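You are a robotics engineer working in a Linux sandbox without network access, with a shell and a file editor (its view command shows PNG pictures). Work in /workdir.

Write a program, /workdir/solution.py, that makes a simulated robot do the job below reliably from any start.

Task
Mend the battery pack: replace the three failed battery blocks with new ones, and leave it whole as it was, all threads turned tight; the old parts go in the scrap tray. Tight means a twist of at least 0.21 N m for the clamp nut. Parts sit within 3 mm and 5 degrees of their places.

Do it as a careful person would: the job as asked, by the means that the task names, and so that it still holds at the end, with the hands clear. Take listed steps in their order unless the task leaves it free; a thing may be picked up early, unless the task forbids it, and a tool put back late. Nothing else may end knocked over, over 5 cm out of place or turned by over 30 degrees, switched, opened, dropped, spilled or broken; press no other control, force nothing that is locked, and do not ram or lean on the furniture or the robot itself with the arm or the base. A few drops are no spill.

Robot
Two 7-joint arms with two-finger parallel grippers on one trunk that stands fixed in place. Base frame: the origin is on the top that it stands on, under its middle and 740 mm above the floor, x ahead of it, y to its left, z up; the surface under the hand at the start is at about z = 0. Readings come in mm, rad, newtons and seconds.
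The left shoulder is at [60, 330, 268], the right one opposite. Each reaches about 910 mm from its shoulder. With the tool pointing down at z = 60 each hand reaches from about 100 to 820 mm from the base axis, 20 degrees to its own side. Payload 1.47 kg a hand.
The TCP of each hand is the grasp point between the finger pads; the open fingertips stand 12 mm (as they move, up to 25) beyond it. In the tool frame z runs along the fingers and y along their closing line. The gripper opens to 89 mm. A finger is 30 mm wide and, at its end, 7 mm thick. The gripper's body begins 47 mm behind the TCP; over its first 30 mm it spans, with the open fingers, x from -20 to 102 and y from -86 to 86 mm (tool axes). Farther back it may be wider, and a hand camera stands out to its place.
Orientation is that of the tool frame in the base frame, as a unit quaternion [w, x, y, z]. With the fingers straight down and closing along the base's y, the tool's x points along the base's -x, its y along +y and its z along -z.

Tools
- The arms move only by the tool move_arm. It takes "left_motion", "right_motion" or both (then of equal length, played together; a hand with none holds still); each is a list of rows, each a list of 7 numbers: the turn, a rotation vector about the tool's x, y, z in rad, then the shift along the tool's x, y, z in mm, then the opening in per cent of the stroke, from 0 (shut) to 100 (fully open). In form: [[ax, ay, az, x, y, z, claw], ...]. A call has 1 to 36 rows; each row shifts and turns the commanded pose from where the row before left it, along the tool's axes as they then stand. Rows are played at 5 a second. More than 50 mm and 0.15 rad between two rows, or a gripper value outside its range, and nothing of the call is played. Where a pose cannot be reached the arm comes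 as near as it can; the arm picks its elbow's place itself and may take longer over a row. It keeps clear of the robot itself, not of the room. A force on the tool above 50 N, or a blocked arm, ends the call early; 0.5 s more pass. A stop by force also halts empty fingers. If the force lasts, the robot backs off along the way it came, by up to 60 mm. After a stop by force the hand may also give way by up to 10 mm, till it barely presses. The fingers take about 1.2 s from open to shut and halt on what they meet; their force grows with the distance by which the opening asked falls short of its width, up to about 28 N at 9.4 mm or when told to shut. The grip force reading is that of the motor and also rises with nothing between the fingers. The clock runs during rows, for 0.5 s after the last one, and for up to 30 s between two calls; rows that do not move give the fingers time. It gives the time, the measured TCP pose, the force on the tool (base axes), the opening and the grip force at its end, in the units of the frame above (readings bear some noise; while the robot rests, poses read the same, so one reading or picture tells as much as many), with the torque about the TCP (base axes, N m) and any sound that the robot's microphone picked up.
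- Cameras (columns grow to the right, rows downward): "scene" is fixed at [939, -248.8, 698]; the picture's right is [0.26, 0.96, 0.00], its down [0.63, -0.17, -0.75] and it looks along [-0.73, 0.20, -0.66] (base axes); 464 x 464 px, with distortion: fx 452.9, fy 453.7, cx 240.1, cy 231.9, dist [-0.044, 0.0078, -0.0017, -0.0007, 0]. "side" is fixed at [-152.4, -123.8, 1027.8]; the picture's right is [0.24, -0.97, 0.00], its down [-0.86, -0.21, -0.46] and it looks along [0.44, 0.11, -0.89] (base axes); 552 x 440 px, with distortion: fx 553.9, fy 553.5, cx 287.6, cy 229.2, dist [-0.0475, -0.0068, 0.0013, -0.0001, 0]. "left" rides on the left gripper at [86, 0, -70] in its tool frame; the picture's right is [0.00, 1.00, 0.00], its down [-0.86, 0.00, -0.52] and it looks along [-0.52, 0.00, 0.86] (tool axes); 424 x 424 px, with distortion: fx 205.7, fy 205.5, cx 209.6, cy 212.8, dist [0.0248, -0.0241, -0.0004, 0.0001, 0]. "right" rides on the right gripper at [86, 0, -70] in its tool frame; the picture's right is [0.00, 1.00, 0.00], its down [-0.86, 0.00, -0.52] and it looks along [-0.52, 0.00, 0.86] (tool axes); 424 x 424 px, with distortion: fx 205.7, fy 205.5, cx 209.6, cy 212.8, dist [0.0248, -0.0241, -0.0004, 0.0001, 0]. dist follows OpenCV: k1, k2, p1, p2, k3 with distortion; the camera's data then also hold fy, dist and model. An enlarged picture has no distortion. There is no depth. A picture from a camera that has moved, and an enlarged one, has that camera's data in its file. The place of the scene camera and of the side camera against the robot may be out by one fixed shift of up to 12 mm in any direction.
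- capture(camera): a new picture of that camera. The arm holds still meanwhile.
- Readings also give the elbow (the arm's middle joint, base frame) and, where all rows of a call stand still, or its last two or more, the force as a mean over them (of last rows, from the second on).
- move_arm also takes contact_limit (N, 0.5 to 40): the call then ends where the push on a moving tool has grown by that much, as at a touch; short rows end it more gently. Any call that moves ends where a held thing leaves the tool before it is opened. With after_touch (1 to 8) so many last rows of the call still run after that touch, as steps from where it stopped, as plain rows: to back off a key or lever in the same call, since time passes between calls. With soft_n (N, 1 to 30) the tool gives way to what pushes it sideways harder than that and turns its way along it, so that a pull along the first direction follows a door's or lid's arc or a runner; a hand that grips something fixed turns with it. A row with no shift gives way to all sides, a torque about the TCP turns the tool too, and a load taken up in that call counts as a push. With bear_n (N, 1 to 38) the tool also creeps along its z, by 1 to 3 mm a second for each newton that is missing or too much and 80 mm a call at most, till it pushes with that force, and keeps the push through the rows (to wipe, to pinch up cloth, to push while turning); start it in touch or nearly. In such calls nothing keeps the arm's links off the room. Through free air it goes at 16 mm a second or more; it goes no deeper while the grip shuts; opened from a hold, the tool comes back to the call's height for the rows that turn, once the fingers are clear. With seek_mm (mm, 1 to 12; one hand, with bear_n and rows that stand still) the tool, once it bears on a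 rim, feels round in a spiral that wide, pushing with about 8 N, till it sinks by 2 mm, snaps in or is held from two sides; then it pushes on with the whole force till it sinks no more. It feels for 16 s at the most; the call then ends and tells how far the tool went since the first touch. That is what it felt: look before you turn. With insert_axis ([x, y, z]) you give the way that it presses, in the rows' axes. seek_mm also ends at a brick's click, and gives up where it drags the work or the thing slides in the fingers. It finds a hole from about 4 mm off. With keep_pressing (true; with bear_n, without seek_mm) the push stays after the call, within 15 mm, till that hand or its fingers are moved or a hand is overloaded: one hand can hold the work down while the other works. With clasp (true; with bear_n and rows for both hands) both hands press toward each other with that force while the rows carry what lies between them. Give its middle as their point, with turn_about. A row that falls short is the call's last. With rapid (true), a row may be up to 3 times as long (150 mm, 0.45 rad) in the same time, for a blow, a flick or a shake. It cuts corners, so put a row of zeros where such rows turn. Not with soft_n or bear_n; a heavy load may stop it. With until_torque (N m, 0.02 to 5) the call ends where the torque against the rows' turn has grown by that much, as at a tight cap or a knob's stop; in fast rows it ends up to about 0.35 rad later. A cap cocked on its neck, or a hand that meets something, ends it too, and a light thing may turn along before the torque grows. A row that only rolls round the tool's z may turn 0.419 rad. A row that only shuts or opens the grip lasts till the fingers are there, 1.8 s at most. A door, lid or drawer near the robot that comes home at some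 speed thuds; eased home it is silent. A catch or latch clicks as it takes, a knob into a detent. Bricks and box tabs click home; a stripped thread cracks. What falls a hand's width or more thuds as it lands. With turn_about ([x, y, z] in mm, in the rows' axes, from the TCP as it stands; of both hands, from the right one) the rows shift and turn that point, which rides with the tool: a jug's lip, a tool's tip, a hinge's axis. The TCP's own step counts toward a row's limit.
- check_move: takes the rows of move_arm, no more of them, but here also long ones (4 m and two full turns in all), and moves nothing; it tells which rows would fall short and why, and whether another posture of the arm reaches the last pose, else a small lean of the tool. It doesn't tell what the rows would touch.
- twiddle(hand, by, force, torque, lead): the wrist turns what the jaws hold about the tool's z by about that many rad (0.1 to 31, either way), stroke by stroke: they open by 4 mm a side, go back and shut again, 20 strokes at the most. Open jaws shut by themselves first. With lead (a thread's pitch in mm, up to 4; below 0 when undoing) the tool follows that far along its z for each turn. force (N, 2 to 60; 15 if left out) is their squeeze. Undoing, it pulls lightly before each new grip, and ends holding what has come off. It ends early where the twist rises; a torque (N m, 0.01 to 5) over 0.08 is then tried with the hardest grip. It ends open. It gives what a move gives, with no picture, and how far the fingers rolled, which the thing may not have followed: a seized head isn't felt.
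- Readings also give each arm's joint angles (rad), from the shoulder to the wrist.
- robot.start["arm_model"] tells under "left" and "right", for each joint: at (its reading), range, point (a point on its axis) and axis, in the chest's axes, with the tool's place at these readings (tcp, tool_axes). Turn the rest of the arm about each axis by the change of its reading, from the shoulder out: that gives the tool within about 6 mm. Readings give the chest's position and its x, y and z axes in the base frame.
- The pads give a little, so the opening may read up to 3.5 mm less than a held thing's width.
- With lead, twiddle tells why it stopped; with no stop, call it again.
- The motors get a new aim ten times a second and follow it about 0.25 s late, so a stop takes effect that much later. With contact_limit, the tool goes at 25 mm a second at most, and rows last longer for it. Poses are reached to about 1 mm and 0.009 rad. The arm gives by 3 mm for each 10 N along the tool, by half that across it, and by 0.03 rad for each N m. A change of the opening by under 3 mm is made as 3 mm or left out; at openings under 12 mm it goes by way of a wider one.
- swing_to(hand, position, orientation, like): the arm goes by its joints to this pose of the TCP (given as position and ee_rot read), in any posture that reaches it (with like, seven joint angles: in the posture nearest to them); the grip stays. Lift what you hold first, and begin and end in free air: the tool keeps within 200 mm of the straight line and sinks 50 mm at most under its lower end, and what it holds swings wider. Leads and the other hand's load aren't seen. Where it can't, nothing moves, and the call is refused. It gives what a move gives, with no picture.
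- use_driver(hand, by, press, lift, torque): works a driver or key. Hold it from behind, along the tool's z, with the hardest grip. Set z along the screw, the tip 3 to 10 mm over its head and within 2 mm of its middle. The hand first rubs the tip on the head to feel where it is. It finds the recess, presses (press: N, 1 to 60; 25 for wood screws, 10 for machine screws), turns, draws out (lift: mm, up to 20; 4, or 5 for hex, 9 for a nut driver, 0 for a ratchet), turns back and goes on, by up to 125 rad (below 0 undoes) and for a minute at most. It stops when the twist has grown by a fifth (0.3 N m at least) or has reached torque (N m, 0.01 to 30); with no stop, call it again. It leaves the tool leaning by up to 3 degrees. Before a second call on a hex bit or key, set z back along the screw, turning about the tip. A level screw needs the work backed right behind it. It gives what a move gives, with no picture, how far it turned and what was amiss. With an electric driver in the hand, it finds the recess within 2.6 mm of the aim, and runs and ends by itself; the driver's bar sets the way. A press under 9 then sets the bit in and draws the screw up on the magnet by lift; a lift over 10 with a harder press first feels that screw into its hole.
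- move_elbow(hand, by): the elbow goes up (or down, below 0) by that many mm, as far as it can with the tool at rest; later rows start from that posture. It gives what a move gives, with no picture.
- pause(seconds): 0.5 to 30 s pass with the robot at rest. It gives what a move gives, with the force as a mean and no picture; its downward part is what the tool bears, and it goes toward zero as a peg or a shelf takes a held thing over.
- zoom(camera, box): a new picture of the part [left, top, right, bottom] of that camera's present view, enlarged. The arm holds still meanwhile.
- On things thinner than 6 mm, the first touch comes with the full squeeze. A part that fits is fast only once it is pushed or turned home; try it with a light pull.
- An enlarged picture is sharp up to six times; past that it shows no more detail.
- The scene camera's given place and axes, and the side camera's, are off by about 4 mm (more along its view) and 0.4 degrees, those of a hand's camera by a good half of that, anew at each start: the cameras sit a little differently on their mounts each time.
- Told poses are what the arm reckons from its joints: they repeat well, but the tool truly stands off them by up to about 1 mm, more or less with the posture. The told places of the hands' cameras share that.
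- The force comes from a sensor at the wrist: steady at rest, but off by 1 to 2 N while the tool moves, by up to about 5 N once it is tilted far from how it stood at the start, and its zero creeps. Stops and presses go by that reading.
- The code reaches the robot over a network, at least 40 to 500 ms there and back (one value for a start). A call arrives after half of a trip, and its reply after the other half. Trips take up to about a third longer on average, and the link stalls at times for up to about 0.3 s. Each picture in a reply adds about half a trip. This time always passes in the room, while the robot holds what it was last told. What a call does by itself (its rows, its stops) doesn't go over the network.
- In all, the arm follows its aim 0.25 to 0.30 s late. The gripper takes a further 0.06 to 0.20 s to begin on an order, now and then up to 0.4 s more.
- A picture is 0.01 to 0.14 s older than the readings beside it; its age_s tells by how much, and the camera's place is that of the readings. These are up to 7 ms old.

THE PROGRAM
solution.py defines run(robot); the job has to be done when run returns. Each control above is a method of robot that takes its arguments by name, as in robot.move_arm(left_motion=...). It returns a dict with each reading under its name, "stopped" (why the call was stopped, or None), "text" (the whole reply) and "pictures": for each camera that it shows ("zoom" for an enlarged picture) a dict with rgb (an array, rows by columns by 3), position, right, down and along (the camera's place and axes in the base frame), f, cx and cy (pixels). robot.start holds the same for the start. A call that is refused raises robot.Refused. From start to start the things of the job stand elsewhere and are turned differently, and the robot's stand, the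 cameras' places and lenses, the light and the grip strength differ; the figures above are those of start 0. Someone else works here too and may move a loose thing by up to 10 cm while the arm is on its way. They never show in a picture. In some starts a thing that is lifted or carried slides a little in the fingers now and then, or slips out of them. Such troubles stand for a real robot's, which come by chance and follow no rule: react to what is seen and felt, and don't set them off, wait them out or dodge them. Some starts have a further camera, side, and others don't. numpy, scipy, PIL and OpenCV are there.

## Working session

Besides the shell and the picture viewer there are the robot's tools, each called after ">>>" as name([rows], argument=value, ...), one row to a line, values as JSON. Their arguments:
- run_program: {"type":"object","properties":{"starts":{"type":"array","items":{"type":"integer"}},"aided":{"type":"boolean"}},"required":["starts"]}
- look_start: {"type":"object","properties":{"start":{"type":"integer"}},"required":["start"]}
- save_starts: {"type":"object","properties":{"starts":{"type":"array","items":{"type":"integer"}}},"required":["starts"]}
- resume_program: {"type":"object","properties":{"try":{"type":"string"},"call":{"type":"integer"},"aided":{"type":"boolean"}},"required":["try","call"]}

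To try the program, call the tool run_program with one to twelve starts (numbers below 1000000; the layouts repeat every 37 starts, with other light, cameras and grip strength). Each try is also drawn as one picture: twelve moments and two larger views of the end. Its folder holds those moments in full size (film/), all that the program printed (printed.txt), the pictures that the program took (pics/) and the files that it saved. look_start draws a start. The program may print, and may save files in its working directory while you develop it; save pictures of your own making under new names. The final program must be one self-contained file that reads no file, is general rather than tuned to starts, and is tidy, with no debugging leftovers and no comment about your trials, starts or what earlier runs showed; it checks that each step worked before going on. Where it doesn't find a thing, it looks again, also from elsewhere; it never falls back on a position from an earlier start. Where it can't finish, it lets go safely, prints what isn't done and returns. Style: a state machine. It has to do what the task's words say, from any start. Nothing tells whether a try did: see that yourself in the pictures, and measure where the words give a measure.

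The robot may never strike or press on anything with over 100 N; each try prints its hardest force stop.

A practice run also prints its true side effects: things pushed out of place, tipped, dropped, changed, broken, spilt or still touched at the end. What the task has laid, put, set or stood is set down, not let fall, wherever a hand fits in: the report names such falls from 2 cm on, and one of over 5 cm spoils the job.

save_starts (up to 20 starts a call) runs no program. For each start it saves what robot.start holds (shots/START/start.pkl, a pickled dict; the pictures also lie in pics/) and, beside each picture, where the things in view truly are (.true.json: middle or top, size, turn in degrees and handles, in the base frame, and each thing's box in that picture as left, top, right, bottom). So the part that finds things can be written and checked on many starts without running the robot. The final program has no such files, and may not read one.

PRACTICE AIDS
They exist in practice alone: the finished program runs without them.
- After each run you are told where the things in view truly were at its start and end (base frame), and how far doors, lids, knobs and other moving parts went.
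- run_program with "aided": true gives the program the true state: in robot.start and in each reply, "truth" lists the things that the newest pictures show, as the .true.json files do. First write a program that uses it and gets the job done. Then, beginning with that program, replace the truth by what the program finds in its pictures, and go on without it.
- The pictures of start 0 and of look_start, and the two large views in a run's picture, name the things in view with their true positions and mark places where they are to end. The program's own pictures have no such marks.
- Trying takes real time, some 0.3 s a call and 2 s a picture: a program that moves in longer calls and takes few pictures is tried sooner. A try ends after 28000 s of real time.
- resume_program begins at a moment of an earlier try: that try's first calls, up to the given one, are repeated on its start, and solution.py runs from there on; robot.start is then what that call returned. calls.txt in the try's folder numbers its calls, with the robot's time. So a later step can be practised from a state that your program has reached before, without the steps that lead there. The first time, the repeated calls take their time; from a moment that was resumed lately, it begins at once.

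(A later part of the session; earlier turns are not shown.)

```bash
cd /workdir && cat src/d_arm.py src/e_bench.py
```

```text
# ---------------------------------------------------------------- moving

SLIDE = 14.0    # how far a part may have slid down in the fingers


class Trouble(Exception):
    """A step did not go as it should."""


class Slip(Trouble):
    """A part fell out of the fingers."""


class Blocked(Trouble):
    """An arm did not get to a pose."""


class Arm:
    """One arm with its gripper and camera. It keeps track of the commanded pose, since rows are relative to it."""

    WRIST = 145.0       # degrees that the last joint is turned either way when screwing
    PLAIN = (0, -31, -12, 119, -6, 90, 0)       # joint angles with the elbow up and the hand high, straight ahead

    def __init__(self, robot, side):
        self.robot, self.side, self.name = robot, side, f'{side} arm'
        self.sign = 1 if side == 'left' else -1
        self.readings = dict(robot.start)
        self.joints, self.first_pose = robot.start['arm_model'][side], self.pose
        self.shoulder = np.array(self.joints['point'][0][:2])
        self.lens = View(robot.start['pictures'][side])
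        self.camera_on_tool = inv(self.pose) @ self.lens.told
        self.mount = np.eye(4)          # correction of the camera's told place
        self.pack = None                # the pack's pose as this arm reckons it
        self.parked = False
        self.barred = []                # poses that it did not get to
        self.popped = False             # a bus bar was heard to come off its pins
        self.aim, self.landings = self.pose, 0
        self.opening = self.width
        self.grip = None                # the grip that it has on a part, or is about to take
        self.load, self.held = None, None   # the part in the fingers and its pose in the tool frame

    def read(self, name):
        return self.readings[f'{self.side}_{name}']

    @property
    def pose(self):
        w, x, y, z = self.read('ee_rot')
        T = np.eye(4)
        T[:3, :3] = Rotation.from_quat([x, y, z, w]).as_matrix()
        T[:3, 3] = self.read('position')
        return T

    @property
    def width(self):
        return float(self.read('width'))

    @property
    def angles(self):
        return np.degrees(self.read('joint angles'))

    @property
    def wrist(self):
        return self.angles[6]

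    @property
    def contorted(self):
        """Whether the shoulder or the wrist has turned over, which takes the joints to their stops."""
        return abs(self.angles[[2, 4]]).max() > 90 or self.angles[5] < 5

    def posed(self, angles):
        """The tool's pose at some joint angles."""
        T = np.eye(4)
        for angle, at, point, axis in zip(angles, *(self.joints[key] for key in ('at', 'point', 'axis'))):
            pivot = pose(*np.add(point, self.readings['chest position']))
            T = T @ pivot @ twist([0, 0, 0, *np.multiply(axis, angle - np.degrees(at))]) @ inv(pivot)
        return T @ self.first_pose

    def bearing(self, T):
        return np.degrees(np.arctan2(T[..., 1, 3] - self.shoulder[1], T[..., 0, 3] - self.shoulder[0]))

    def reach(self, T):
        """The level vector from the shoulder to the wrist with the tool at T."""
        return (T @ (*WRIST_POINT, 1))[..., :2] - self.shoulder

    def span(self, T):
        return np.linalg.norm(self.reach(T), axis=-1)

    def strain(self, T):
        """Prices a pose of the tool. Fingers that point away from the shoulder may make the wrist turn over."""
        lean, outward = 1 + T[..., 2, 2], (T[..., :2, 2] * self.reach(T)).sum(-1) / (self.span(T) + 1)
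        return abs(self.span(T) - 415) * (0.04 + 0.5 * lean) + 15 * lean + 100 * np.maximum(outward - 0.25, 0)

    def winding(self, T):
        """How far the wrist is turned from its lower stop with the tool at T; it cannot pass 0 or 360."""
        return (self.sign * (heading(T) - self.bearing(T)) + 5) % 360 - 5

    def upright(self, x, y, z, winding):
        """The tool pointing down at a place, with the wrist wound so far."""
        return pose(x, y, z, self.bearing(pose(x, y)) + self.sign * winding) @ DOWN

    def takes(self, T):
        """Whether a pose of the tool lies within the arm's range and the wrist's."""
        return within_lean(T) and 20 < self.winding(T) < 335 and 130 < self.span(T) < 700

    def hull(self):
        """Points on the hand and on what it holds, also where that may have slid to, in the tool frame."""
        points = gripper_points(round(max(self.width, self.opening)))
        if self.load is None:
            return points
        load = apply(self.held, self.load.model.skin[:200, :3])
        return np.r_[points, load, load + (0, 0, SLIDE - 4)]

    # -- paths

    def back(self, T, distance):
        """The tool's pose after backing off: straight up with a load, else along its pads."""
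        return backed(T, distance) if self.load is None else raised(T, distance)

    def line(self, target, step=40.0, start=None):
        """Poses in a straight line to a target that is turned but little."""
        start = self.aim if start is None else start
        whole = untwist(inv(start) @ target)
        count = int(max(np.linalg.norm(whole[:3]) / step, np.linalg.norm(whole[3:]) / 8) + 0.999)
        return [start @ twist(whole * k / count) for k in range(1, count + 1)]

    def sweep(self, start, end, turning):
        """Poses from start to end that keep off the shoulder and the wrist's stops.

        The hand turns during the stretch of the way given as turning.
        """
        share = np.linspace(0, 1, 401)[:, None]
        points = start[:3, 3] + share * (end[:3, 3] - start[:3, 3])
        offsets = points[:, :2] - self.shoulder
        radius = np.linalg.norm(offsets, axis=1, keepdims=True)
        least = np.minimum(radius[0] + share * (radius[-1] - radius[0]), 260)
        points[:, :2] = self.shoulder + offsets * np.maximum(least / radius, 1)
        w0, w1 = self.wrist + 180 + wrap(self.winding(start) - self.wrist - 180), self.winding(end)
        lean0, lean1 = (untwist(inv(pose(yaw=heading(T)) @ DOWN) @ T)[3:] for T in (start, end))
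        turn = ramp(share, *turning)
        bearing = np.degrees(np.unwrap(np.arctan2(offsets[:, 1], offsets[:, 0])))[:, None]
        path = np.c_[points, bearing + self.sign * (w0 + turn * (w1 - w0)), lean0 + turn * (lean1 - lean0)]
        steps = np.diff(path, axis=0)
        effort = np.maximum(np.linalg.norm(steps[:, :3], axis=1) / 42, np.linalg.norm(steps[:, 3:], axis=1) / 8)
        effort = np.r_[0, np.cumsum(effort + 1e-9)]
        marks = np.linspace(0, effort[-1], int(effort[-1]) + 2)[1:]
        return [pose(*p[:4]) @ DOWN @ twist([0, 0, 0, *p[4:]])
                for p in np.transpose([np.interp(marks, effort, column) for column in path.T])]

    def progress(self, poses):
        """The pose on a path that is nearest to the measured one: there a stop leaves the commanded pose."""
        nearest = []
        for a, b in zip(poses, poses[1:]):
            row, done = untwist(inv(a) @ b), untwist(inv(a) @ self.pose)
            part = row * np.clip(row @ done / (row @ row + 1e-9), -1, 1)
            nearest.append((np.linalg.norm(done - part), a @ twist(part)))
        return min(nearest, key=lambda pair: pair[0])[1]

    def rows(self, poses):
        """Rows through the poses. The arm takes them rounded, so each makes up for what the last left out."""
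        claw, at, rows = min(100.0, 100 * self.opening / STROKE), self.aim, []
        for T in poses:
            step = untwist(inv(at) @ T)
            turn, shift = np.radians(step[3:]).round(4), step[:3].round(1)
            rows.append([*turn.tolist(), *shift.tolist(), float(claw)])
            at = at @ twist([*shift, *np.degrees(turn)])
        return rows

    def reaches(self, poses):
        """Whether the arm can follow these poses from where it is."""
        if any(alike(T, barred, 40, 20) for T, barred in product(poses, self.barred)):
            return False
        stride = len(poses) // 36 + 1
        rows = self.rows(poses[(len(poses) - 1) % stride::stride])
        return 'fall short' not in self.robot.check_move(**{self.side + '_motion': rows})['text']

    # -- motions

    def play(self, poses, **options):
        """Moves through the poses. Tells whether a limit among the options ended the move early."""
        for first in range(0, len(poses), 36):
            chunk = poses[first:first + 36]
            reply = self.robot.move_arm(**{self.side + '_motion': self.rows(chunk)}, **options)
            self.readings, self.parked = reply, False
            self.popped |= self.heard('pop')
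            short = 'out of reach' in reply['text'] or reply['stopped'] and not options
            if short:
                self.aim, self.landings = self.pose, 0
            else:
                self.aim = self.progress([self.aim] + chunk) if reply['stopped'] else chunk[-1]
            if self.load is not None and (self.width < 6 or 'left the tool' in reply['text']):
                part = self.unload('astray')
                part.lost, part.fell, self.aim, self.landings = True, True, self.pose, 0
                raise Slip(f'the {part.name} slipped out of the fingers')
            if short:
                self.barred += [self.pose] if reply['stopped'] and 'leant' in reply['text'] else []
                raise Blocked(f'the {self.name} did not get there')
            if reply['stopped']:
                return True
        return False

    def fly(self, poses):
        """Moves through free air, where the measured pose tells how well the commanded one is known."""
        if poses is None:
            raise Trouble(f'there is no way for the {self.name}')
        if poses:
            self.play(poses)
            self.landings += 1
            error = untwist(inv(self.aim) @ self.pose)
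            self.aim = self.aim @ twist(error / (1 if abs(error).max() > 2.5 else min(self.landings, 6)))

    def feel(self, target, limit, step=8.0):
        """Moves in a line until the push grows by limit N; tells whether it did."""
        return self.play(self.line(target, step), contact_limit=limit)

    def bear(self, poses, force):
        """Moves through the poses while it pushes along the tool with a force."""
        self.play(poses, bear_n=force)
        self.aim, self.landings = self.pose, 0

    def lift_elbow(self):
        """Brings the elbow back up if it has drifted to the side."""
        if abs(np.sin(np.radians(self.angles[1:3])).prod()) > 0.2:
            self.readings = self.robot.move_elbow(hand=self.side, by=300)

    def swing(self, way):
        """Moves through a row of joint angles, in stretches so short that the tool cannot swing wide."""
        stretch = np.cumsum(abs(np.diff(way, axis=0)).max(1)) // 45
        for angles in way[1:][np.diff(stretch, append=-1) != 0]:
            T = self.posed(angles)
            x, y, z, w = Rotation.from_matrix(T[:3, :3]).as_quat().tolist()
            with suppress(self.robot.Refused):
                self.readings = self.robot.swing_to(hand=self.side, position=T[:3, 3].tolist(),
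                                                    orientation=[w, x, y, z], like=np.radians(angles).tolist())
        self.aim, self.landings, self.parked = self.pose, 0, False

    def hold(self, part, T):
        """Counts a part at the pose T as held. The fingers centre it and square it up."""
        off = untwist(inv(self.pose) @ T @ self.grip.pose)
        self.load, self.held = part, twist(off * (1, 0, 1, 0, 1, 0)) @ inv(self.grip.pose)
        part.place, part.fell = 'hand', False

    def unload(self, place):
        part, self.load = self.load, None
        part.place, part.pose = place, self.pose @ self.held
        return part

    def heard(self, sound):
        return any(sound in line for line in self.readings['text'].splitlines() if 'heard' in line)

    def set_fingers(self, opening):
        self.opening = opening
        self.play([self.aim])

    def room(self, way):
        """Degrees that the wrist can still turn clockwise (way 1) or back (way -1), as seen from above."""
        return self.WRIST + self.sign * way * self.wrist

    def spin(self, start, axis, angle, lead=0.0, step=23.5, **options):
        """Turns clockwise from a pose about an upright axis, sinking by lead a turn.

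        Gives the angle turned, and whether a limit ended the turn.
        """
        wrist, pivot = self.wrist, pose(*axis)
        poses = [pivot @ pose(z=-lead * a / 360, yaw=-a) @ inv(pivot) @ start
                 for a in np.linspace(0, angle, int(abs(angle) / step) + 2)]
        stopped = self.play(self.line(start, 5) + poses[1:], **options)
        rough = self.sign * (wrist - self.wrist)
        return rough + wrap(heading(start) - heading(self.pose) - rough), stopped

    # -- pictures

    def look(self, focus=None, at_load=False):
        """A picture from the hand's camera, enlarged round the points of focus if there are any."""
        height, width = self.lens.open.shape
        side = width
        if focus is not None:
            pixels = self.lens.project(focus, self.pose @ self.camera_on_tool @ self.mount)[0]
            low, high = pixels.min(0).clip(0, width), pixels.max(0).clip(0, width)
            side = int(max((high - low).max() * 1.1 + 24, width / 5.5))
        if side < 0.85 * width:
            left, top = (int(v) for v in ((low + high - side) / 2).clip(0, (width - side, height - side)))
            picture = self.robot.zoom(camera=self.side, box=[left, top, left + side, top + side])['pictures']['zoom']
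        else:
            picture = self.robot.capture(camera=self.side)['pictures'][self.side]
        cover = gripper_solids(self.width)
        if self.load is not None and not at_load:
            load = apply(self.held, self.load.model.corners * (1.03, 1.15, 1))
            cover.append(np.r_[load, load + (0, 0, SLIDE - 4)])
        return View(picture, self.mount, [apply(self.pose, solid) for solid in cover])


# ---------------------------------------------------------------- the bench

SAFE_HEIGHT = 80.0      # above whatever may stand on the table unseen


class Part:
    """A thing on the bench. Its place is 'pack', 'table', 'tray', 'hand' or, if it lies any other way, 'astray'."""

    def __init__(self, name, model, home=None):
        self.name, self.model = name, model
        self.place, self.pose = None if home is None else 'pack', None
        self.home = np.eye(4) if home is None else home     # where it belongs, in the pack's frame
        self.lost = True        # it has to be looked for
        self.arm = None         # the arm that takes it off the pack
        self.spot = None        # room on the table that is kept for it
        self.fast = True        # turned tight, or snapped home
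        self.fell = False       # it came to lie where it does by slipping out of the fingers
        self.tries = 0          # to take it from there
        self.failures = []      # grips that did not work
        self.drags = []         # ways that it has been drawn since it was last taken


def gap(points, things):
    """How far each point is from the nearest of some things, given as (model, pose); below 0 inside."""
    gaps = np.full(points.shape[:-1], 150.0)
    for model, T in things:
        local = apply(inv(T), points)
        apart = outside(abs(local - model.centre) - model.half)
        near = apart < np.minimum(gaps, 20)
        apart[near] = model.gap(local[near])
        gaps = np.minimum(gaps, apart)
    return gaps


def clearance(tool, points, things):
    """The least gap that points on the tool have on its way in to a pose."""
    return gap(np.array([apply(backed(tool, way), points) for way in (0, 5, 13, 22, 31, 60, 110)]), things).min()


def best_opening(tool, width, things):
    """The opening that leaves the fingers most room round a part that is among the things, as (room, opening)."""
    openings = [min(round(width + extra, 1), STROKE) for extra in (3.4, 6, 11, 20)]
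    return max(((min(clearance(tool, gripper_points(opening), things), 9), opening) for opening in openings),
               key=lambda choice: choice[0])


class Bench:
    """What stands on the table, for keeping clear of it and for finding room and grips."""

    CELL = 5.0

    def __init__(self, parts, arms):
        self.parts = parts
        self.fixtures = [(COLUMN, pose(*at)) for at in ((0, 0), *(arm.shoulder for arm in arms))]
        self.floor = grid((350, 0), (350, 650), self.CELL, 0)
        self.bare = np.zeros(self.floor.shape[:2])      # room to anything unknown, and half that to the top's edge
        self.top = np.array([[0, -650], [700, 650]])    # limits of the table top

    def chart(self, views, pack):
        """Maps the table top, the leaflet that leans behind the pack and whatever else lies about.

        Beyond the top's sides there may be walls.
        """
        table = cv2.blur(mosaic(views, ['table'], self.floor)[0]['table'], (3, 3)) > 0.5
        inner = self.floor[distance_transform_edt(np.pad(table, 1))[1:-1, 1:-1] > 4, :2]
        self.top = np.array([inner.min(0) - 15, inner.max(0) + 15])
        self.fixtures += [(WALL, pose(350, side * (max(side * edge, 540) + 120 + WALL.half[1])))
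                          for side, edge in zip((-1, 1), self.top[:, 1])]
        near, far = pack[:2, 3] + (50, -330), (self.top[1, 0] - 100, pack[1, 3] + 330)
        score, foot = detect(views, LEAFLET_FOOT, (near + far) / 2, (far - near) / 2, self.CELL, yaws=(-30, 30))[0]
        if score > 0.3:
            self.fixtures.append((LEAFLET, foot @ pose(pitch=22) @ pose(LEAFLET.half[0], 0, -80)))
        odd = np.max([view.sample(view.open * (1 - view.expect(self.things(), self.top).known),
                                  view.project(self.floor)[0]) for view in views], 0) > 0.5
        odd = cv2.morphologyEx(np.uint8(odd & ~table), cv2.MORPH_OPEN, np.ones((3, 3))) > 0
        on_top = ((self.floor[..., :2] > inner.min(0)) & (self.floor[..., :2] < inner.max(0))).all(-1)
        self.bare = self.CELL * np.minimum(distance_transform_edt(~odd), distance_transform_edt(on_top) / 2)

    def things(self, *skip):
        """The model and pose of all that is known, but for the parts and places to skip."""
        return self.fixtures + [(part.model, part.pose) for part in self.parts
                                if not part.lost and part not in skip and part.place not in (*skip, 'hand')]

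    def contents(self, holder):
        """A part and, if it is the pack or the tray, all that is in it."""
        return [part for part in self.parts
                if part is holder or holder.model in (PACK, TRAY) and part.place == holder.place]

    def shift(self, holder, T):
        """Takes note that a part stands at T, with all that is in it."""
        move = T @ inv(holder.pose)
        for part in self.contents(holder):
            part.pose = move @ part.pose

    def grasps(self, part, T, arms, rank):
        """Ways to take a part that lies at T, the best first, as (arm, grip, opening); rank prices an arm and grip."""
        things = self.things(part) + [(part.model, T)]

        def priced(grips):
            for (number, grip), arm in product(enumerate(grips), arms):
                tool = T @ grip.pose
                if tool[2, 2] < -0.5 and arm.takes(tool):
                    failed = sum(alike(grip.pose, other.pose, 12, 25) for other in part.failures)
                    cost = (rank(arm, grip) + grip.cost + 60 * failed + arm.strain(tool)
                            + abs(arm.winding(tool) - arm.winding(arm.aim)) / 60)
                    yield cost, (grip.cost, number, arm.side), arm, grip, None

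        queue = [(45, (), None, None, None), *priced(part.model.usual_grips)]
        heapify(queue)
        while queue:
            cost, key, arm, grip, opening = heappop(queue)
            if arm is None:
                for entry in priced(part.model.other_grips):
                    heappush(queue, (entry[0] + cost, *entry[1:]))
            elif opening is not None:
                yield arm, grip, opening
            else:
                tool = T @ grip.pose
                points = apply(tool, gripper_points(round(grip.width + 3.4, 1)))
                if points[:, 2].min() > 1.5 and gap(points, things).min() > -0.8:
                    room, opening = best_opening(tool, grip.width, things)
                    low = apply(tool, gripper_points(opening))[:, 2].min()
                    if room > -0.8 and low > 1.5:
                        heappush(queue, (cost + 60 / (room + 1.2) + 10 / low, key, arm, grip, opening))

    def free_spots(self, arm, part, rest, grip, tray=None):
        """Poses in which an arm can lay a part on the bare table or in the tray, as (cost, pose), the best first.

        Room that is kept for other parts comes last.
        """
        things = self.things(part)
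        if tray:
            floor = grid((0, 0), TRAY.half[:2], self.CELL, 0)
            layouts = [(0, raised(tray.pose, TRAY_FLOOR), floor, (TRAY.half - 4 - abs(floor))[..., :2].min(-1),
                        self.things(part, tray))]
        else:
            kept = [(other.model, other.spot) for other in self.parts if other is not part and other.spot is not None]
            layouts = [(toll, np.eye(4), self.floor, self.bare, others)
                       for toll, others in ((0, things + kept), (200, things))[:1 + bool(kept)]]
        half = abs(apply(rest, part.model.corners)).max(0)[:2]
        offsets = grid((0, 0), (half.max() + 10,) * 2, self.CELL, 0)
        hand = gripper_points(round(min((arm.width if arm.load else part.model.width) + 11, STROKE)))
        hull = np.r_[hand, apply(inv(grip), part.model.skin[:200, :3])]
        least = 160 if tray else 235 if tilt(rest) < 1 else 290     # distance from the shoulder
        for toll, frame, floor, bare, others in layouts:
            places, spots = apply(frame, floor), {}
            apart = np.linalg.norm(places[..., :2] - arm.shoulder, axis=-1)
            room = np.float32(np.min([bare, *(gap(places + (0, 0, z), others) for z in (8, 45))], 0))
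            for yaw in range(0, 360, 90 if tray else 15):
                margin = cv2.erode(room, np.uint8((abs(offsets @ pose(yaw=yaw)[:3, :3])[..., :2] <= half + 1).all(-1)))
                tools = np.tile(frame @ pose(yaw=yaw) @ rest @ grip, (*margin.shape, 1, 1))
                tools[..., :3, 3] += places - frame[:3, 3]
                span, winding = arm.span(tools), arm.winding(tools)
                cost = (toll + np.linalg.norm(places - part.pose[:3, 3], axis=-1) / 20 + arm.strain(tools)
                        + abs(winding - arm.winding(part.pose @ grip)) / 30
                        + np.maximum(-arm.sign * places[..., 1], 0) / 4
                        - (np.linalg.norm(floor, axis=-1) / 2 if tray else np.minimum(margin, 50)))
                usable = (margin > 12) & (np.minimum(span, apart) > least) & (span < 600) & (abs(winding - 180) < 140)
                for i, j in sorted(np.argwhere(usable), key=lambda at: -cost[at[0], at[1]]):
                    spots[yaw, i // 10, j // 10] = cost[i, j], *floor[i, j], yaw
            for cost, *spot in sorted(spots.values()):
                T = frame @ pose(*spot) @ rest
                if clearance(T @ grip, hull, others) > 10 and (not tray or clearance(T @ grip, hand, things) > 1):
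                    yield cost, T

    def unwinding(self, arm):
        """Joint angles that lead to the plain posture: of all joints at once or with the wrist first or last."""
        def room(way):
            points = np.array([apply(arm.posed(angles), hull) for angles in way])
            return min(gap(points, self.things()).min(), points[..., 2].min() - SAFE_HEIGHT)

        hull, share, wrist = arm.hull(), np.linspace(0, 1, 41)[:, None], np.arange(7) > 3
        return max((arm.angles + ramp(share, begin, begin + length) * (arm.PLAIN - arm.angles)
                    for begin, length in ((0, 1), (wrist / 2, 0.5), (~wrist / 2, 0.5))), key=room)

    def hover(self, arm, T):
        """The nearest pose back from T at which the hand can move sideways."""
        ways, hull = np.arange(0, 200, 6.0), arm.hull()
        points = np.array([apply(arm.back(T, way), hull) for way in ways])
        gaps = gap(points, self.things()).min(1)
        near = (gaps < min(12, gaps.max() - 1)) & (ways < ways[gaps.argmax()])
        blocked = near | (points[..., 2].min(1) < SAFE_HEIGHT)
        return arm.back(T, ways[blocked].max(initial=-6) + 6)

    def route(self, arm, target):
        """Poses to a target in free air: up as far as needed, across, and down. None if there is no way."""
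        hull, things, ends = arm.hull(), self.things(), (arm.aim, target)
        margin = min(8, *(gap(apply(T, hull), things).min() - 1 for T in ends))
        lowest = max(max(T[2, 3], SAFE_HEIGHT + T[2, 3] - apply(T, hull)[:, 2].min()) for T in ends)
        for height, turning in product(np.arange(lowest, lowest + 330, 20), ((0, 1), (0, 0.4), (0.6, 1))):
            start, end = (raised(T, height - T[2, 3]) for T in ends)
            way = arm.sweep(start, end, turning)
            points = np.array([apply(T, hull) for T in way])
            if points[..., 2].min() > SAFE_HEIGHT - 8 and gap(points, things).min() > margin:
                return arm.line(start) + way + arm.line(target, start=end)
        return None
```

```bash
cd /workdir && awk '/=== .*fit_bar clamp/{p=1} p{print} /start_nut/{if(p) exit}' runs/045_start192/log.txt | cut -c1-200 | head -70; echo ......; awk '/=== .*fit_bar clamp/{n++} n==3{print} /start_nut/{if(n) exit}' runs/045_start192/log.txt | cut -c1-200 | head -50
```

```text
=== fit_bar clamp bar call 361 t 692
362 697.5 r travel/fly n21  p[330.5, -501.2, 380.2] y178.1 j-18 F[-0.2 -0.1  0.1] T-0.01 w36.3
   GRIP left clamp bar table cost0 width12.0 open32 steps0 tool[195.76  17.5   35.    89.37] lean0 wind156
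365 702.9 l travel/fly n21  p[193.4, -46.8, 108.1] y89.2 j-23 F[-0.9  0.  -0.8] T0.0 w32.3
   FIT close_in/sight v70 CLAMP_BAR q0.65 d[ 1.26  0.05  0.   -0.    0.    0.07] err[0.8  0.23 0.  ] dyaw-0.6 tilt0  
367 704.6 l travel/fly n3  p[195.7, 16.8, 107.1] y89.4 j-37 F[-0.2  0.2  0.1] T0.01 w32.3
368 707.0 l close_in/advance n6 [4] p[195.7, 16.3, 67.3] y89.4 j-32 F[0.  0.4 0.4] T0.0 w32.3
   FIT close_in/sight v71 CLAMP_BAR q0.94 d[-0.01 -0.06  0.53  0.    0.   -0.02] err[0.74 0.24 0.53] dyaw-0.6 tilt0  
370 709.3 l close_in/advance n4 [4] p[195.6, 16.7, 35.6] y89.4 j-25 F[-0.2  0.2  0.3] T0.01 w32.3
   FIT close_in/sight v72 CLAMP_BAR q0.06 d[ 0.   -0.37  0.02 -0.   -0.   -0.01] err[0.43 0.24 0.02] dyaw-0.6 tilt0  
   FIT close_in/sight v72 CLAMP_BAR q0.49 d[ 0.01  0.11 -0.7  -0.   -0.   -0.36] err[  0.25 -14.35  -0.7 ] dyaw-0.5 tilt0  
372 711.2 l squeeze/set_fingers n1  p[195.6, 16.5, 35.9] y89.4 j-25 F[-0.1  0.2  0.4] T0.02 w12.0
373 713.5 l rise/fly n8  p[195.2, 16.7, 131.7] y89.4 j-38 F[ 0.4  0.4 -1. ] T0.0 w12.0
374 714.8 l POSTURE move_elbow travel/route p[195.5, 16.5, 131.4] j[ 39. -19.  28. 151.  12.  46. -33.] e[7.0, 342.0, 561.0]
375 720.7 l travel/fly n25  p[315.3, 32.6, 146.3] y-89.8 j129 F[-0.1  0.5 -0.8] T0.01 w12.0
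376 724.0 l feel_load/advance n13 [4] p[314.7, 32.4, 122.3] y-89.9 j132 F[-0.2  0.5 -1. ] T0.0 w12.0 stopped in row 13 (left hand): touch
377 725.2 l rise/fly n2  p[315.1, 32.3, 146.1] y-90.0 j129 F[-0.6  0.2 -1.4] T0.0 w12.0
   FEEL_LOAD [14.85  0.    1.34  0.   -0.16  0.  ]
378 726.2 l travel/fly n1  p[315.3, 25.5, 146.4] y-90.0 j131 F[-0.3  0.  -0.9] T0.0 w12.0
379 728.6 l insert/advance n18 [4] p[315.1, 25.9, 121.9] y-89.8 j134 F[-0.8  0.6  1.5] T-0.01 w12.0 stopped in row 7 (left hand): touch
380 729.8 l rise/fly n2  p[315.5, 26.3, 146.2] y-89.8 j131 F[-0.2  0.5 -0.9] T0.01 w12.0
381 730.9 l travel/fly n2  p[315.3, 27.0, 146.1] y-89.8 j131 F[-0.2  0.5 -1.2] T0.0 w12.0
382 733.2 l insert/advance n18 [4] p[315.4, 26.6, 121.9] y-90.0 j133 F[-0.5  0.   2.3] T-0.02 w12.0 stopped in row 7 (left hand): touch
383 734.4 l rise/fly n2  p[315.5, 26.9, 145.9] y-89.8 j131 F[-0.4  0.3 -1.5] T0.0 w12.0
384 735.6 l travel/fly n2  p[314.9, 24.5, 146.4] y-90.0 j131 F[ 0.   0.4 -1.2] T0.0 w12.0
385 738.0 l insert/advance n18 [4] p[315.2, 24.1, 121.8] y-90.0 j134 F[-1.4  0.5  2.5] T-0.03 w12.0 stopped in row 8 (left hand): touch
386 739.2 l rise/fly n2  p[315.2, 24.9, 146.0] y-90.0 j131 F[ 0.1  0.3 -1. ] T0.0 w12.0
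387 740.4 l travel/fly n2  p[313.7, 25.7, 146.3] y-90.0 j131 F[-0.4 -0.2 -1.1] T0.01 w12.0
388 742.8 l insert/advance n18 [4] p[314.0, 25.0, 121.9] y-90.0 j134 F[-0.3 -0.4  0.8] T-0.03 w12.0 stopped in row 7 (left hand): touch
389 744.0 l rise/fly n2  p[313.9, 25.4, 145.8] y-90.0 j131 F[ 0.   0.4 -0.8] T0.01 w12.0
390 745.2 l travel/fly n2  p[316.0, 25.3, 146.3] y-90.0 j131 F[ 0.   0.2 -1. ] T0.0 w12.0
391 747.6 l insert/advance n18 [4] p[315.7, 25.4, 121.7] y-90.0 j134 F[-0.1  0.3  0.5] T0.05 w12.0 stopped in row 8 (left hand): touch
392 748.8 l rise/fly n2  p[315.8, 25.7, 146.2] y-90.0 j131 F[-0.3  0.4 -1.1] T0.0 w12.0
393 750.0 l travel/fly n2  p[315.7, 25.7, 145.8] y-90.0 j131 F[-0.2  0.2 -1. ] T0.01 w12.0
394 752.4 l insert/advance n18 [4] p[315.2, 25.0, 121.8] y-89.6 j134 F[-0.8  0.   0.8] T0.04 w12.0 stopped in row 8 (left hand): touch
395 753.6 l rise/fly n2  p[314.8, 25.9, 145.6] y-89.5 j131 F[ 0.   0.1 -1.4] T0.0 w12.0
396 754.8 l travel/fly n2  p[315.0, 25.6, 145.9] y-90.5 j131 F[-0.2  0.2 -1.3] T0.01 w12.0
397 757.2 l insert/advance n18 [4] p[315.2, 24.9, 121.7] y-90.6 j133 F[-0.5 -0.1  0.3] T0.03 w12.0 stopped in row 8 (left hand): touch
398 758.4 l rise/fly n2  p[314.8, 25.4, 145.4] y-90.5 j131 F[-0.3  0.5 -1.2] T0.0 w12.0
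399 759.6 l travel/fly n2  p[314.5, 27.0, 146.5] y-90.0 j131 F[-0.1  0.  -1.3] T0.0 w12.0
400 762.1 l insert/advance n18 [4] p[314.3, 25.9, 121.7] y-90.0 j133 F[-0.7 -0.3  0.7] T-0.01 w12.0 stopped in row 8 (left hand): touch
401 763.2 l rise/fly n2  p[314.2, 26.5, 145.5] y-90.1 j131 F[ 0.2  0.1 -0.9] T0.0 w12.0
402 764.4 l travel/fly n2  p[316.1, 26.4, 146.3] y-90.1 j131 F[-0.4  0.3 -1.6] T0.0 w12.0
403 766.8 l insert/advance n18 [4] p[315.9, 26.1, 122.1] y-90.2 j134 F[ 0.   0.  -0.8] T0.0 w12.0 stopped in row 7 (left hand): touch
404 768.0 l rise/fly n2  p[316.0, 26.7, 146.0] y-90.1 j131 F[-0.3  0.  -1. ] T0.0 w12.0
405 769.2 l travel/fly n2  p[314.3, 24.4, 146.3] y-90.1 j131 F[-0.1  0.  -0.7] T-0.01 w12.0
406 771.6 l insert/advance n18 [4] p[314.5, 23.9, 121.6] y-90.2 j134 F[-0.5  0.2  0.7] T-0.03 w12.0 stopped in row 7 (left hand): touch
407 772.8 l rise/fly n2  p[313.9, 24.3, 145.7] y-90.2 j131 F[-0.4  0.2 -1.3] T0.0 w12.0
408 773.9 l travel/fly n2  p[316.4, 24.0, 146.7] y-90.2 j131 F[-0.1  0.1 -1.3] T0.0 w12.0
409 776.5 l insert/advance n18 [4] p[316.6, 23.7, 121.6] y-90.2 j134 F[-0.2  0.  -0.8] T0.02 w12.0 stopped in row 8 (left hand): touch
410 777.6 l rise/fly n2  p[315.9, 24.3, 146.2] y-90.2 j131 F[-0.1  0.  -1.3] T0.0 w12.0
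411 778.8 l travel/fly n2  p[314.8, 28.1, 146.5] y-90.0 j131 F[-0.4  0.2 -1.6] T0.0 w12.0
412 781.2 l insert/advance n18 [4] p[315.3, 27.5, 121.8] y-90.2 j133 F[-0.6 -0.1  1.2] T0.05 w12.0 stopped in row 8 (left hand): touch
413 782.4 l rise/fly n2  p[314.9, 27.5, 146.3] y-90.0 j131 F[-0.2  0.5 -1. ] T0.0 w12.0
414 783.6 l travel/fly n2  p[314.9, 23.5, 146.1] y-90.0 j132 F[-0.3  0.5 -1.4] T0.0 w12.0
415 786.0 l insert/advance n18 [4] p[315.3, 22.7, 121.2] y-90.1 j134 F[ 0.1 -1.5 -0.9] T-0.02 w12.0 stopped in row 7 (left hand): touch
416 787.1 l rise/fly n2  p[314.9, 23.7, 145.3] y-90.0 j132 F[-0.7 -0.3 -1. ] T0.01 w12.0
!!! TROUBLE fit_bar the clamp bar does not go into its place
=== recover  call 416 t 787
417 788.1 l recover/set_fingers n1  p[314.8, 23.5, 145.2] y-90.0 j132 F[-0.4  0.2 -1.1] T0.0 w12.0
=== put_aside clamp bar call 417 t 788
419 795.0 l travel/fly n25  p[195.0, 29.9, 127.3] y90.0 j-33 F[-0.7  0.1 -0.8] T0.01 w12.0
   BRING_OVER [195.  15.   0. -90.] tilt 0
420 799.9 l set_down/advance n13 [4] p[194.9, 29.3, 35.6] y90.0 j-26 F[-0.5  0.1  1.5] T0.03 w12.0 stopped in row 13 (left hand): touch
421 801.2 l let_go/set_fingers n1  p[194.8, 29.4, 35.6] y90.0 j-26 F[-0.3  0.2  0.3] T0.0 w32.3
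422 803.1 l rise/fly n6  p[194.7, 29.8, 107.7] y90.0 j-33 F[-0.5  0.3  0.1] T0.0 w32.3
   FIT set_down/sight v73 CLAMP_BAR q0.60 d[ 1.47  0.56 -0.    0.   -0.   -0.07] err[  0.41 -15.97  -0.  ] dyaw-0.1 tilt0  
=== calibrate left arm call 423 t 803
424 807.8 l travel/fly n17  p[315.9, -59.7, 189.8] y-17.0 j-140 F[-0.1  0.4 -0.2] T0.0 w88.8
426 810.4 l travel/fly n7  p[314.6, 140.7, 140.3] y3.2 j-141 F[-0.3  0.  -0.2] T0.0 w88.8
......
=== fit_bar clamp bar call 558 t 1052
559 1056.8 r travel/fly n17  p[329.9, -500.5, 379.4] y27.7 j152 F[-0.7 -0.4 -0.1] T0.0 w88.8
560 1058.5 r POSTURE move_elbow use/park p[330.2, -500.2, 379.1] j[ -8. -32. -16. 120.  -8.  91. 129.] e[-51.1, -327.9, 544.1]
   GRIP left clamp bar table cost0 width12.0 open32 steps0 tool[196.    13.16  35.    89.79] lean0 wind157
563 1067.0 l travel/fly n36  p[195.5, -50.2, 200.6] y89.6 j-19 F[-0.5  0.1 -0.2] T0.0 w31.9
564 1068.3 l travel/fly n3  p[195.6, -49.8, 94.9] y89.7 j-20 F[-0.4 -0.2 -0.5] T0.01 w31.9
   FIT close_in/sight v110 CLAMP_BAR q0.30 d[ 0.52  0.27 -0.   -0.   -0.    0.03] err[  0.27 -16.36  -0.  ] dyaw-0.2 tilt0  
   FIT close_in/sight v110 CLAMP_BAR q0.69 d[-1.48  0.09  0.    0.    0.    0.02] err[ 0.26 -0.17  0.  ] dyaw-0.2 tilt0  
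566 1070.0 l travel/fly n3  p[196.3, 29.8, 106.1] y89.7 j-22 F[-0.4  0.3 -0.7] T0.01 w31.9
567 1070.9 l advance/fly n1  p[196.3, 29.0, 106.2] y89.7 j-22 F[ 0.   0.  -0.6] T0.01 w31.9
568 1073.3 l close_in/advance n5 [4] p[196.1, 29.1, 66.7] y89.7 j-23 F[-0.1  0.3 -0.1] T0.01 w31.9
   FIT close_in/sight v111 CLAMP_BAR q0.91 d[-0.01 -0.18  1.01 -0.    0.   -0.02] err[ 0.09 -0.16  1.01] dyaw-0.2 tilt0  
570 1075.6 l close_in/advance n4 [4] p[195.9, 29.1, 33.9] y89.7 j-24 F[ 0.1  0.1 -0.4] T0.01 w31.9
   FIT close_in/sight v112 CLAMP_BAR q0.06 d[-0.   -0.45  0.04 -0.    0.   -0.02] err[-0.19 -0.17  0.04] dyaw-0.2 tilt0  
   FIT close_in/sight v112 CLAMP_BAR q0.06 d[-0.    0.53  0.03 -0.    0.    0.18] err[ -0.23 -10.3    0.03] dyaw-0.2 tilt0  
   LIKE close_in/sight v[112] CLAMP_BAR at[196.26  28.83  12.  ] tilt0 match1.00 gain1.00 err[ 0.26 -0.17  0.  ] dyaw-0.2 tilt0
572 1077.5 l squeeze/set_fingers n1  p[196.1, 28.7, 34.4] y89.8 j-24 F[ 0.  -0.1 -0.1] T0.0 w12.0
573 1079.9 l rise/fly n8  p[196.2, 29.4, 125.2] y89.8 j-22 F[-0.2 -0.1 -1.5] T-0.01 w12.0
574 1085.8 l travel/fly n25  p[314.9, 47.5, 144.0] y-90.2 j136 F[-0.4 -0.2 -1.6] T0.0 w12.0
575 1089.3 l feel_load/advance n13 [4] p[315.5, 46.6, 120.6] y-90.3 j137 F[ 0.  -0.5 -1.4] T0.0 w12.0 stopped in row 13 (left hand): touch
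576 1090.5 l rise/fly n2  p[314.7, 47.7, 144.6] y-90.3 j136 F[ 0.  -0.3 -1.7] T0.0 w12.0
   FEEL_LOAD [-0.13  0.   -0.4   0.   -0.08  0.  ]
577 1091.8 l travel/fly n1  p[314.9, 40.4, 144.2] y-89.8 j138 F[-0.2 -0.1 -1.4] T0.01 w12.0
578 1096.3 l insert/advance n18 [4] p[315.7, 40.2, 102.2] y-89.9 j138 F[-0.4 -0.5 -0.1] T-0.07 w12.0 stopped in row 18 (left hand): touch
579 1097.7 l let_go/set_fingers n1  p[314.9, 40.8, 102.3] y-89.9 j138 F[-0.2 -0.3 -0.3] T0.01 w23.1
580 1099.0 l rise/fly n3  p[315.2, 40.8, 132.8] y-89.9 j137 F[-0.2  0.  -0.4] T0.01 w23.1
581 1100.4 l touch/set_fingers n1  p[315.2, 40.8, 132.7] y-89.9 j137 F[-0.2 -0.1 -0.5] T0.0 w0.0
582 1105.9 l travel/fly n24  p[315.5, 41.2, 128.3] y89.9 j-41 F[-0.2  0.  -0.3] T0.0 w0.0
583 1107.5 l touch/advance n2 [4] p[315.5, 40.5, 116.1] y90.0 j-41 F[ 0.1 -0.3  0.5] T0.01 w0.0 stopped in row 2 (left hand): touch
   TOUCH -0.9
584 1108.7 l rise/fly n2  p[315.4, 40.9, 134.4] y90.0 j-41 F[-0.3  0.1 -0.2] T-0.01 w0.0
=== start_nut clamp nut call 584 t 1109
```

```bash
cd /workdir && awk '/=== .*lift_bar red/{p=1} p{print} /=== .*search/{if(p) exit}' runs/045_start197/log.txt | cut -c1-220 | head -90
```

```text
=== lift_bar red bus bar call 173 t 366
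   GRIP left red bus bar pack cost0 width16.0 open36 steps0 tool[353.11  40.52 100.5   90.06] lean0 wind135
176 368.7 l travel/fly n6  p[353.4, -17.6, 117.9] y90.0 j-39 F[-0.2  0.   0.1] T0.0 w36.5
   FIT close_in/sight v32 RED_BAR q0.80 d[-0.14 -0.27 -0.   -0.   -0.   -0.15] err[ 0.38  0.38 -0.  ] dyaw-0.1 tilt0  
178 370.5 l travel/fly n3  p[353.3, 40.4, 130.1] y90.0 j-46 F[-0.3  0.   0. ] T0.0 w36.5
179 372.6 l close_in/advance n4 [4] p[353.2, 41.2, 100.3] y90.0 j-45 F[-0.2 -0.2  0.2] T0.01 w36.5
180 374.1 l squeeze/set_fingers n1  p[353.2, 41.1, 100.6] y90.0 j-45 F[-0.5 -0.2  0.4] T0.03 w15.9
181 375.6 l run/lift_bar n4  p[353.3, 40.8, 116.6] y90.0 j-46 F[-0.4 -0.1  0.4] T0.01 w13.9 heard: pop
182 376.8 l rise/fly n2  p[353.2, 41.0, 134.7] y90.0 j-46 F[-0.2 -0.1 -0.9] T0.01 w13.9
=== put_aside red bus bar call 182 t 377
184 379.1 l travel/fly n3  p[430.4, 40.5, 118.6] y90.0 j-51 F[-0.4 -0.1 -0.8] T0.01 w13.9
   BRING_OVER [430.  40.   0.  90.] tilt 0
185 383.2 l set_down/advance n12 [4] p[430.2, 40.3, 43.2] y90.0 j-50 F[-0.3  0.  -0.3] T0.03 w13.9 stopped in row 11 (left hand): touch
186 384.5 l advance/feel n3 [9] p[431.0, 40.2, 42.9] y90.0 j-50 F[-0.4  0.1 -0.3] T0.01 w13.9 stopped in row 2 (left hand): touch
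!!! TROUBLE put_aside the red bus bar met something on its way down
=== recover  call 186 t 384
187 385.4 l recover/set_fingers n1  p[430.0, 40.6, 42.9] y90.0 j-50 F[-0.2 -0.1  0.4] T0.01 w13.9
188 387.6 l rise/fly n7  p[429.9, 41.0, 120.9] y90.0 j-51 F[-0.2 -0.1 -1.1] T0.01 w13.9
=== put_aside red bus bar call 188 t 388
190 391.2 l travel/fly n9  p[194.6, 16.5, 117.9] y90.0 j-30 F[-0.1  0.  -1. ] T0.02 w13.9
   BRING_OVER [195.  15.   0.  90.] tilt 0
191 392.1 l advance/fly n1  p[195.7, 15.6, 117.9] y90.0 j-30 F[-0.3 -0.2 -0.7] T0.01 w13.9
192 395.1 l set_down/advance n12 [4] p[194.9, 15.2, 69.4] y90.0 j-28 F[ 0.  -0.3  0.1] T0.04 w13.9 stopped in row 8 (left hand): touch
193 396.3 l advance/feel n6 [9] p[195.1, 15.5, 69.4] y90.0 j-28 F[-0.7  0.1  1.2] T0.04 w13.9 stopped in row 2 (left hand): touch
!!! TROUBLE put_aside the red bus bar met something on its way down
=== recover  call 193 t 396
194 397.3 l recover/set_fingers n1  p[195.4, 15.5, 69.4] y90.0 j-28 F[-0.6  0.   0.2] T0.01 w13.9
195 399.0 l rise/fly n5  p[194.7, 15.4, 123.3] y90.0 j-31 F[-0.2  0.1 -1.2] T0.0 w13.9
=== put_aside red bus bar call 195 t 399
197 401.1 l travel/fly n3  p[149.6, 10.8, 118.5] y90.0 j-25 F[-0.2  0.4 -1.1] T0.02 w13.9
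   BRING_OVER [150.  10.   0.  90.] tilt 0
198 405.1 l set_down/advance n12 [4] p[150.5, 9.9, 45.3] y90.0 j-19 F[-0.5 -0.3 -0.7] T0.02 w13.9 stopped in row 11 (left hand): touch
199 406.4 l advance/feel n3 [9] p[151.0, 9.9, 45.1] y90.0 j-20 F[-0.2  0.6  0.9] T0.0 w13.9 stopped in row 2 (left hand): touch
!!! TROUBLE put_aside the red bus bar met something on its way down
=== recover  call 199 t 406
200 407.3 l recover/set_fingers n1  p[150.1, 10.6, 45.0] y90.2 j-20 F[-0.3  0.   0.4] T0.02 w13.9
201 408.5 l rise/fly n7  p[150.0, 11.0, 75.5] y90.0 j-23 F[-0.4  0.3  0.1] T0.01 w0.0 stopped in row 3 (left hand): the held thing left the tool; the commanded pose is now the measured one
!!! TROUBLE recover the red bus bar slipped out of the fingers
=== recover  call 201 t 408
202 409.4 l recover/set_fingers n1  p[150.0, 11.0, 75.5] y90.0 j-23 F[-0.3 -0.   0.1] T0.01 w0.0
203 410.7 l rise/fly n3  p[149.8, 11.0, 105.6] y90.0 j-25 F[-0.3 -0.1 -0.3] T0.01 w0.0
=== search new block call 203 t 411
```

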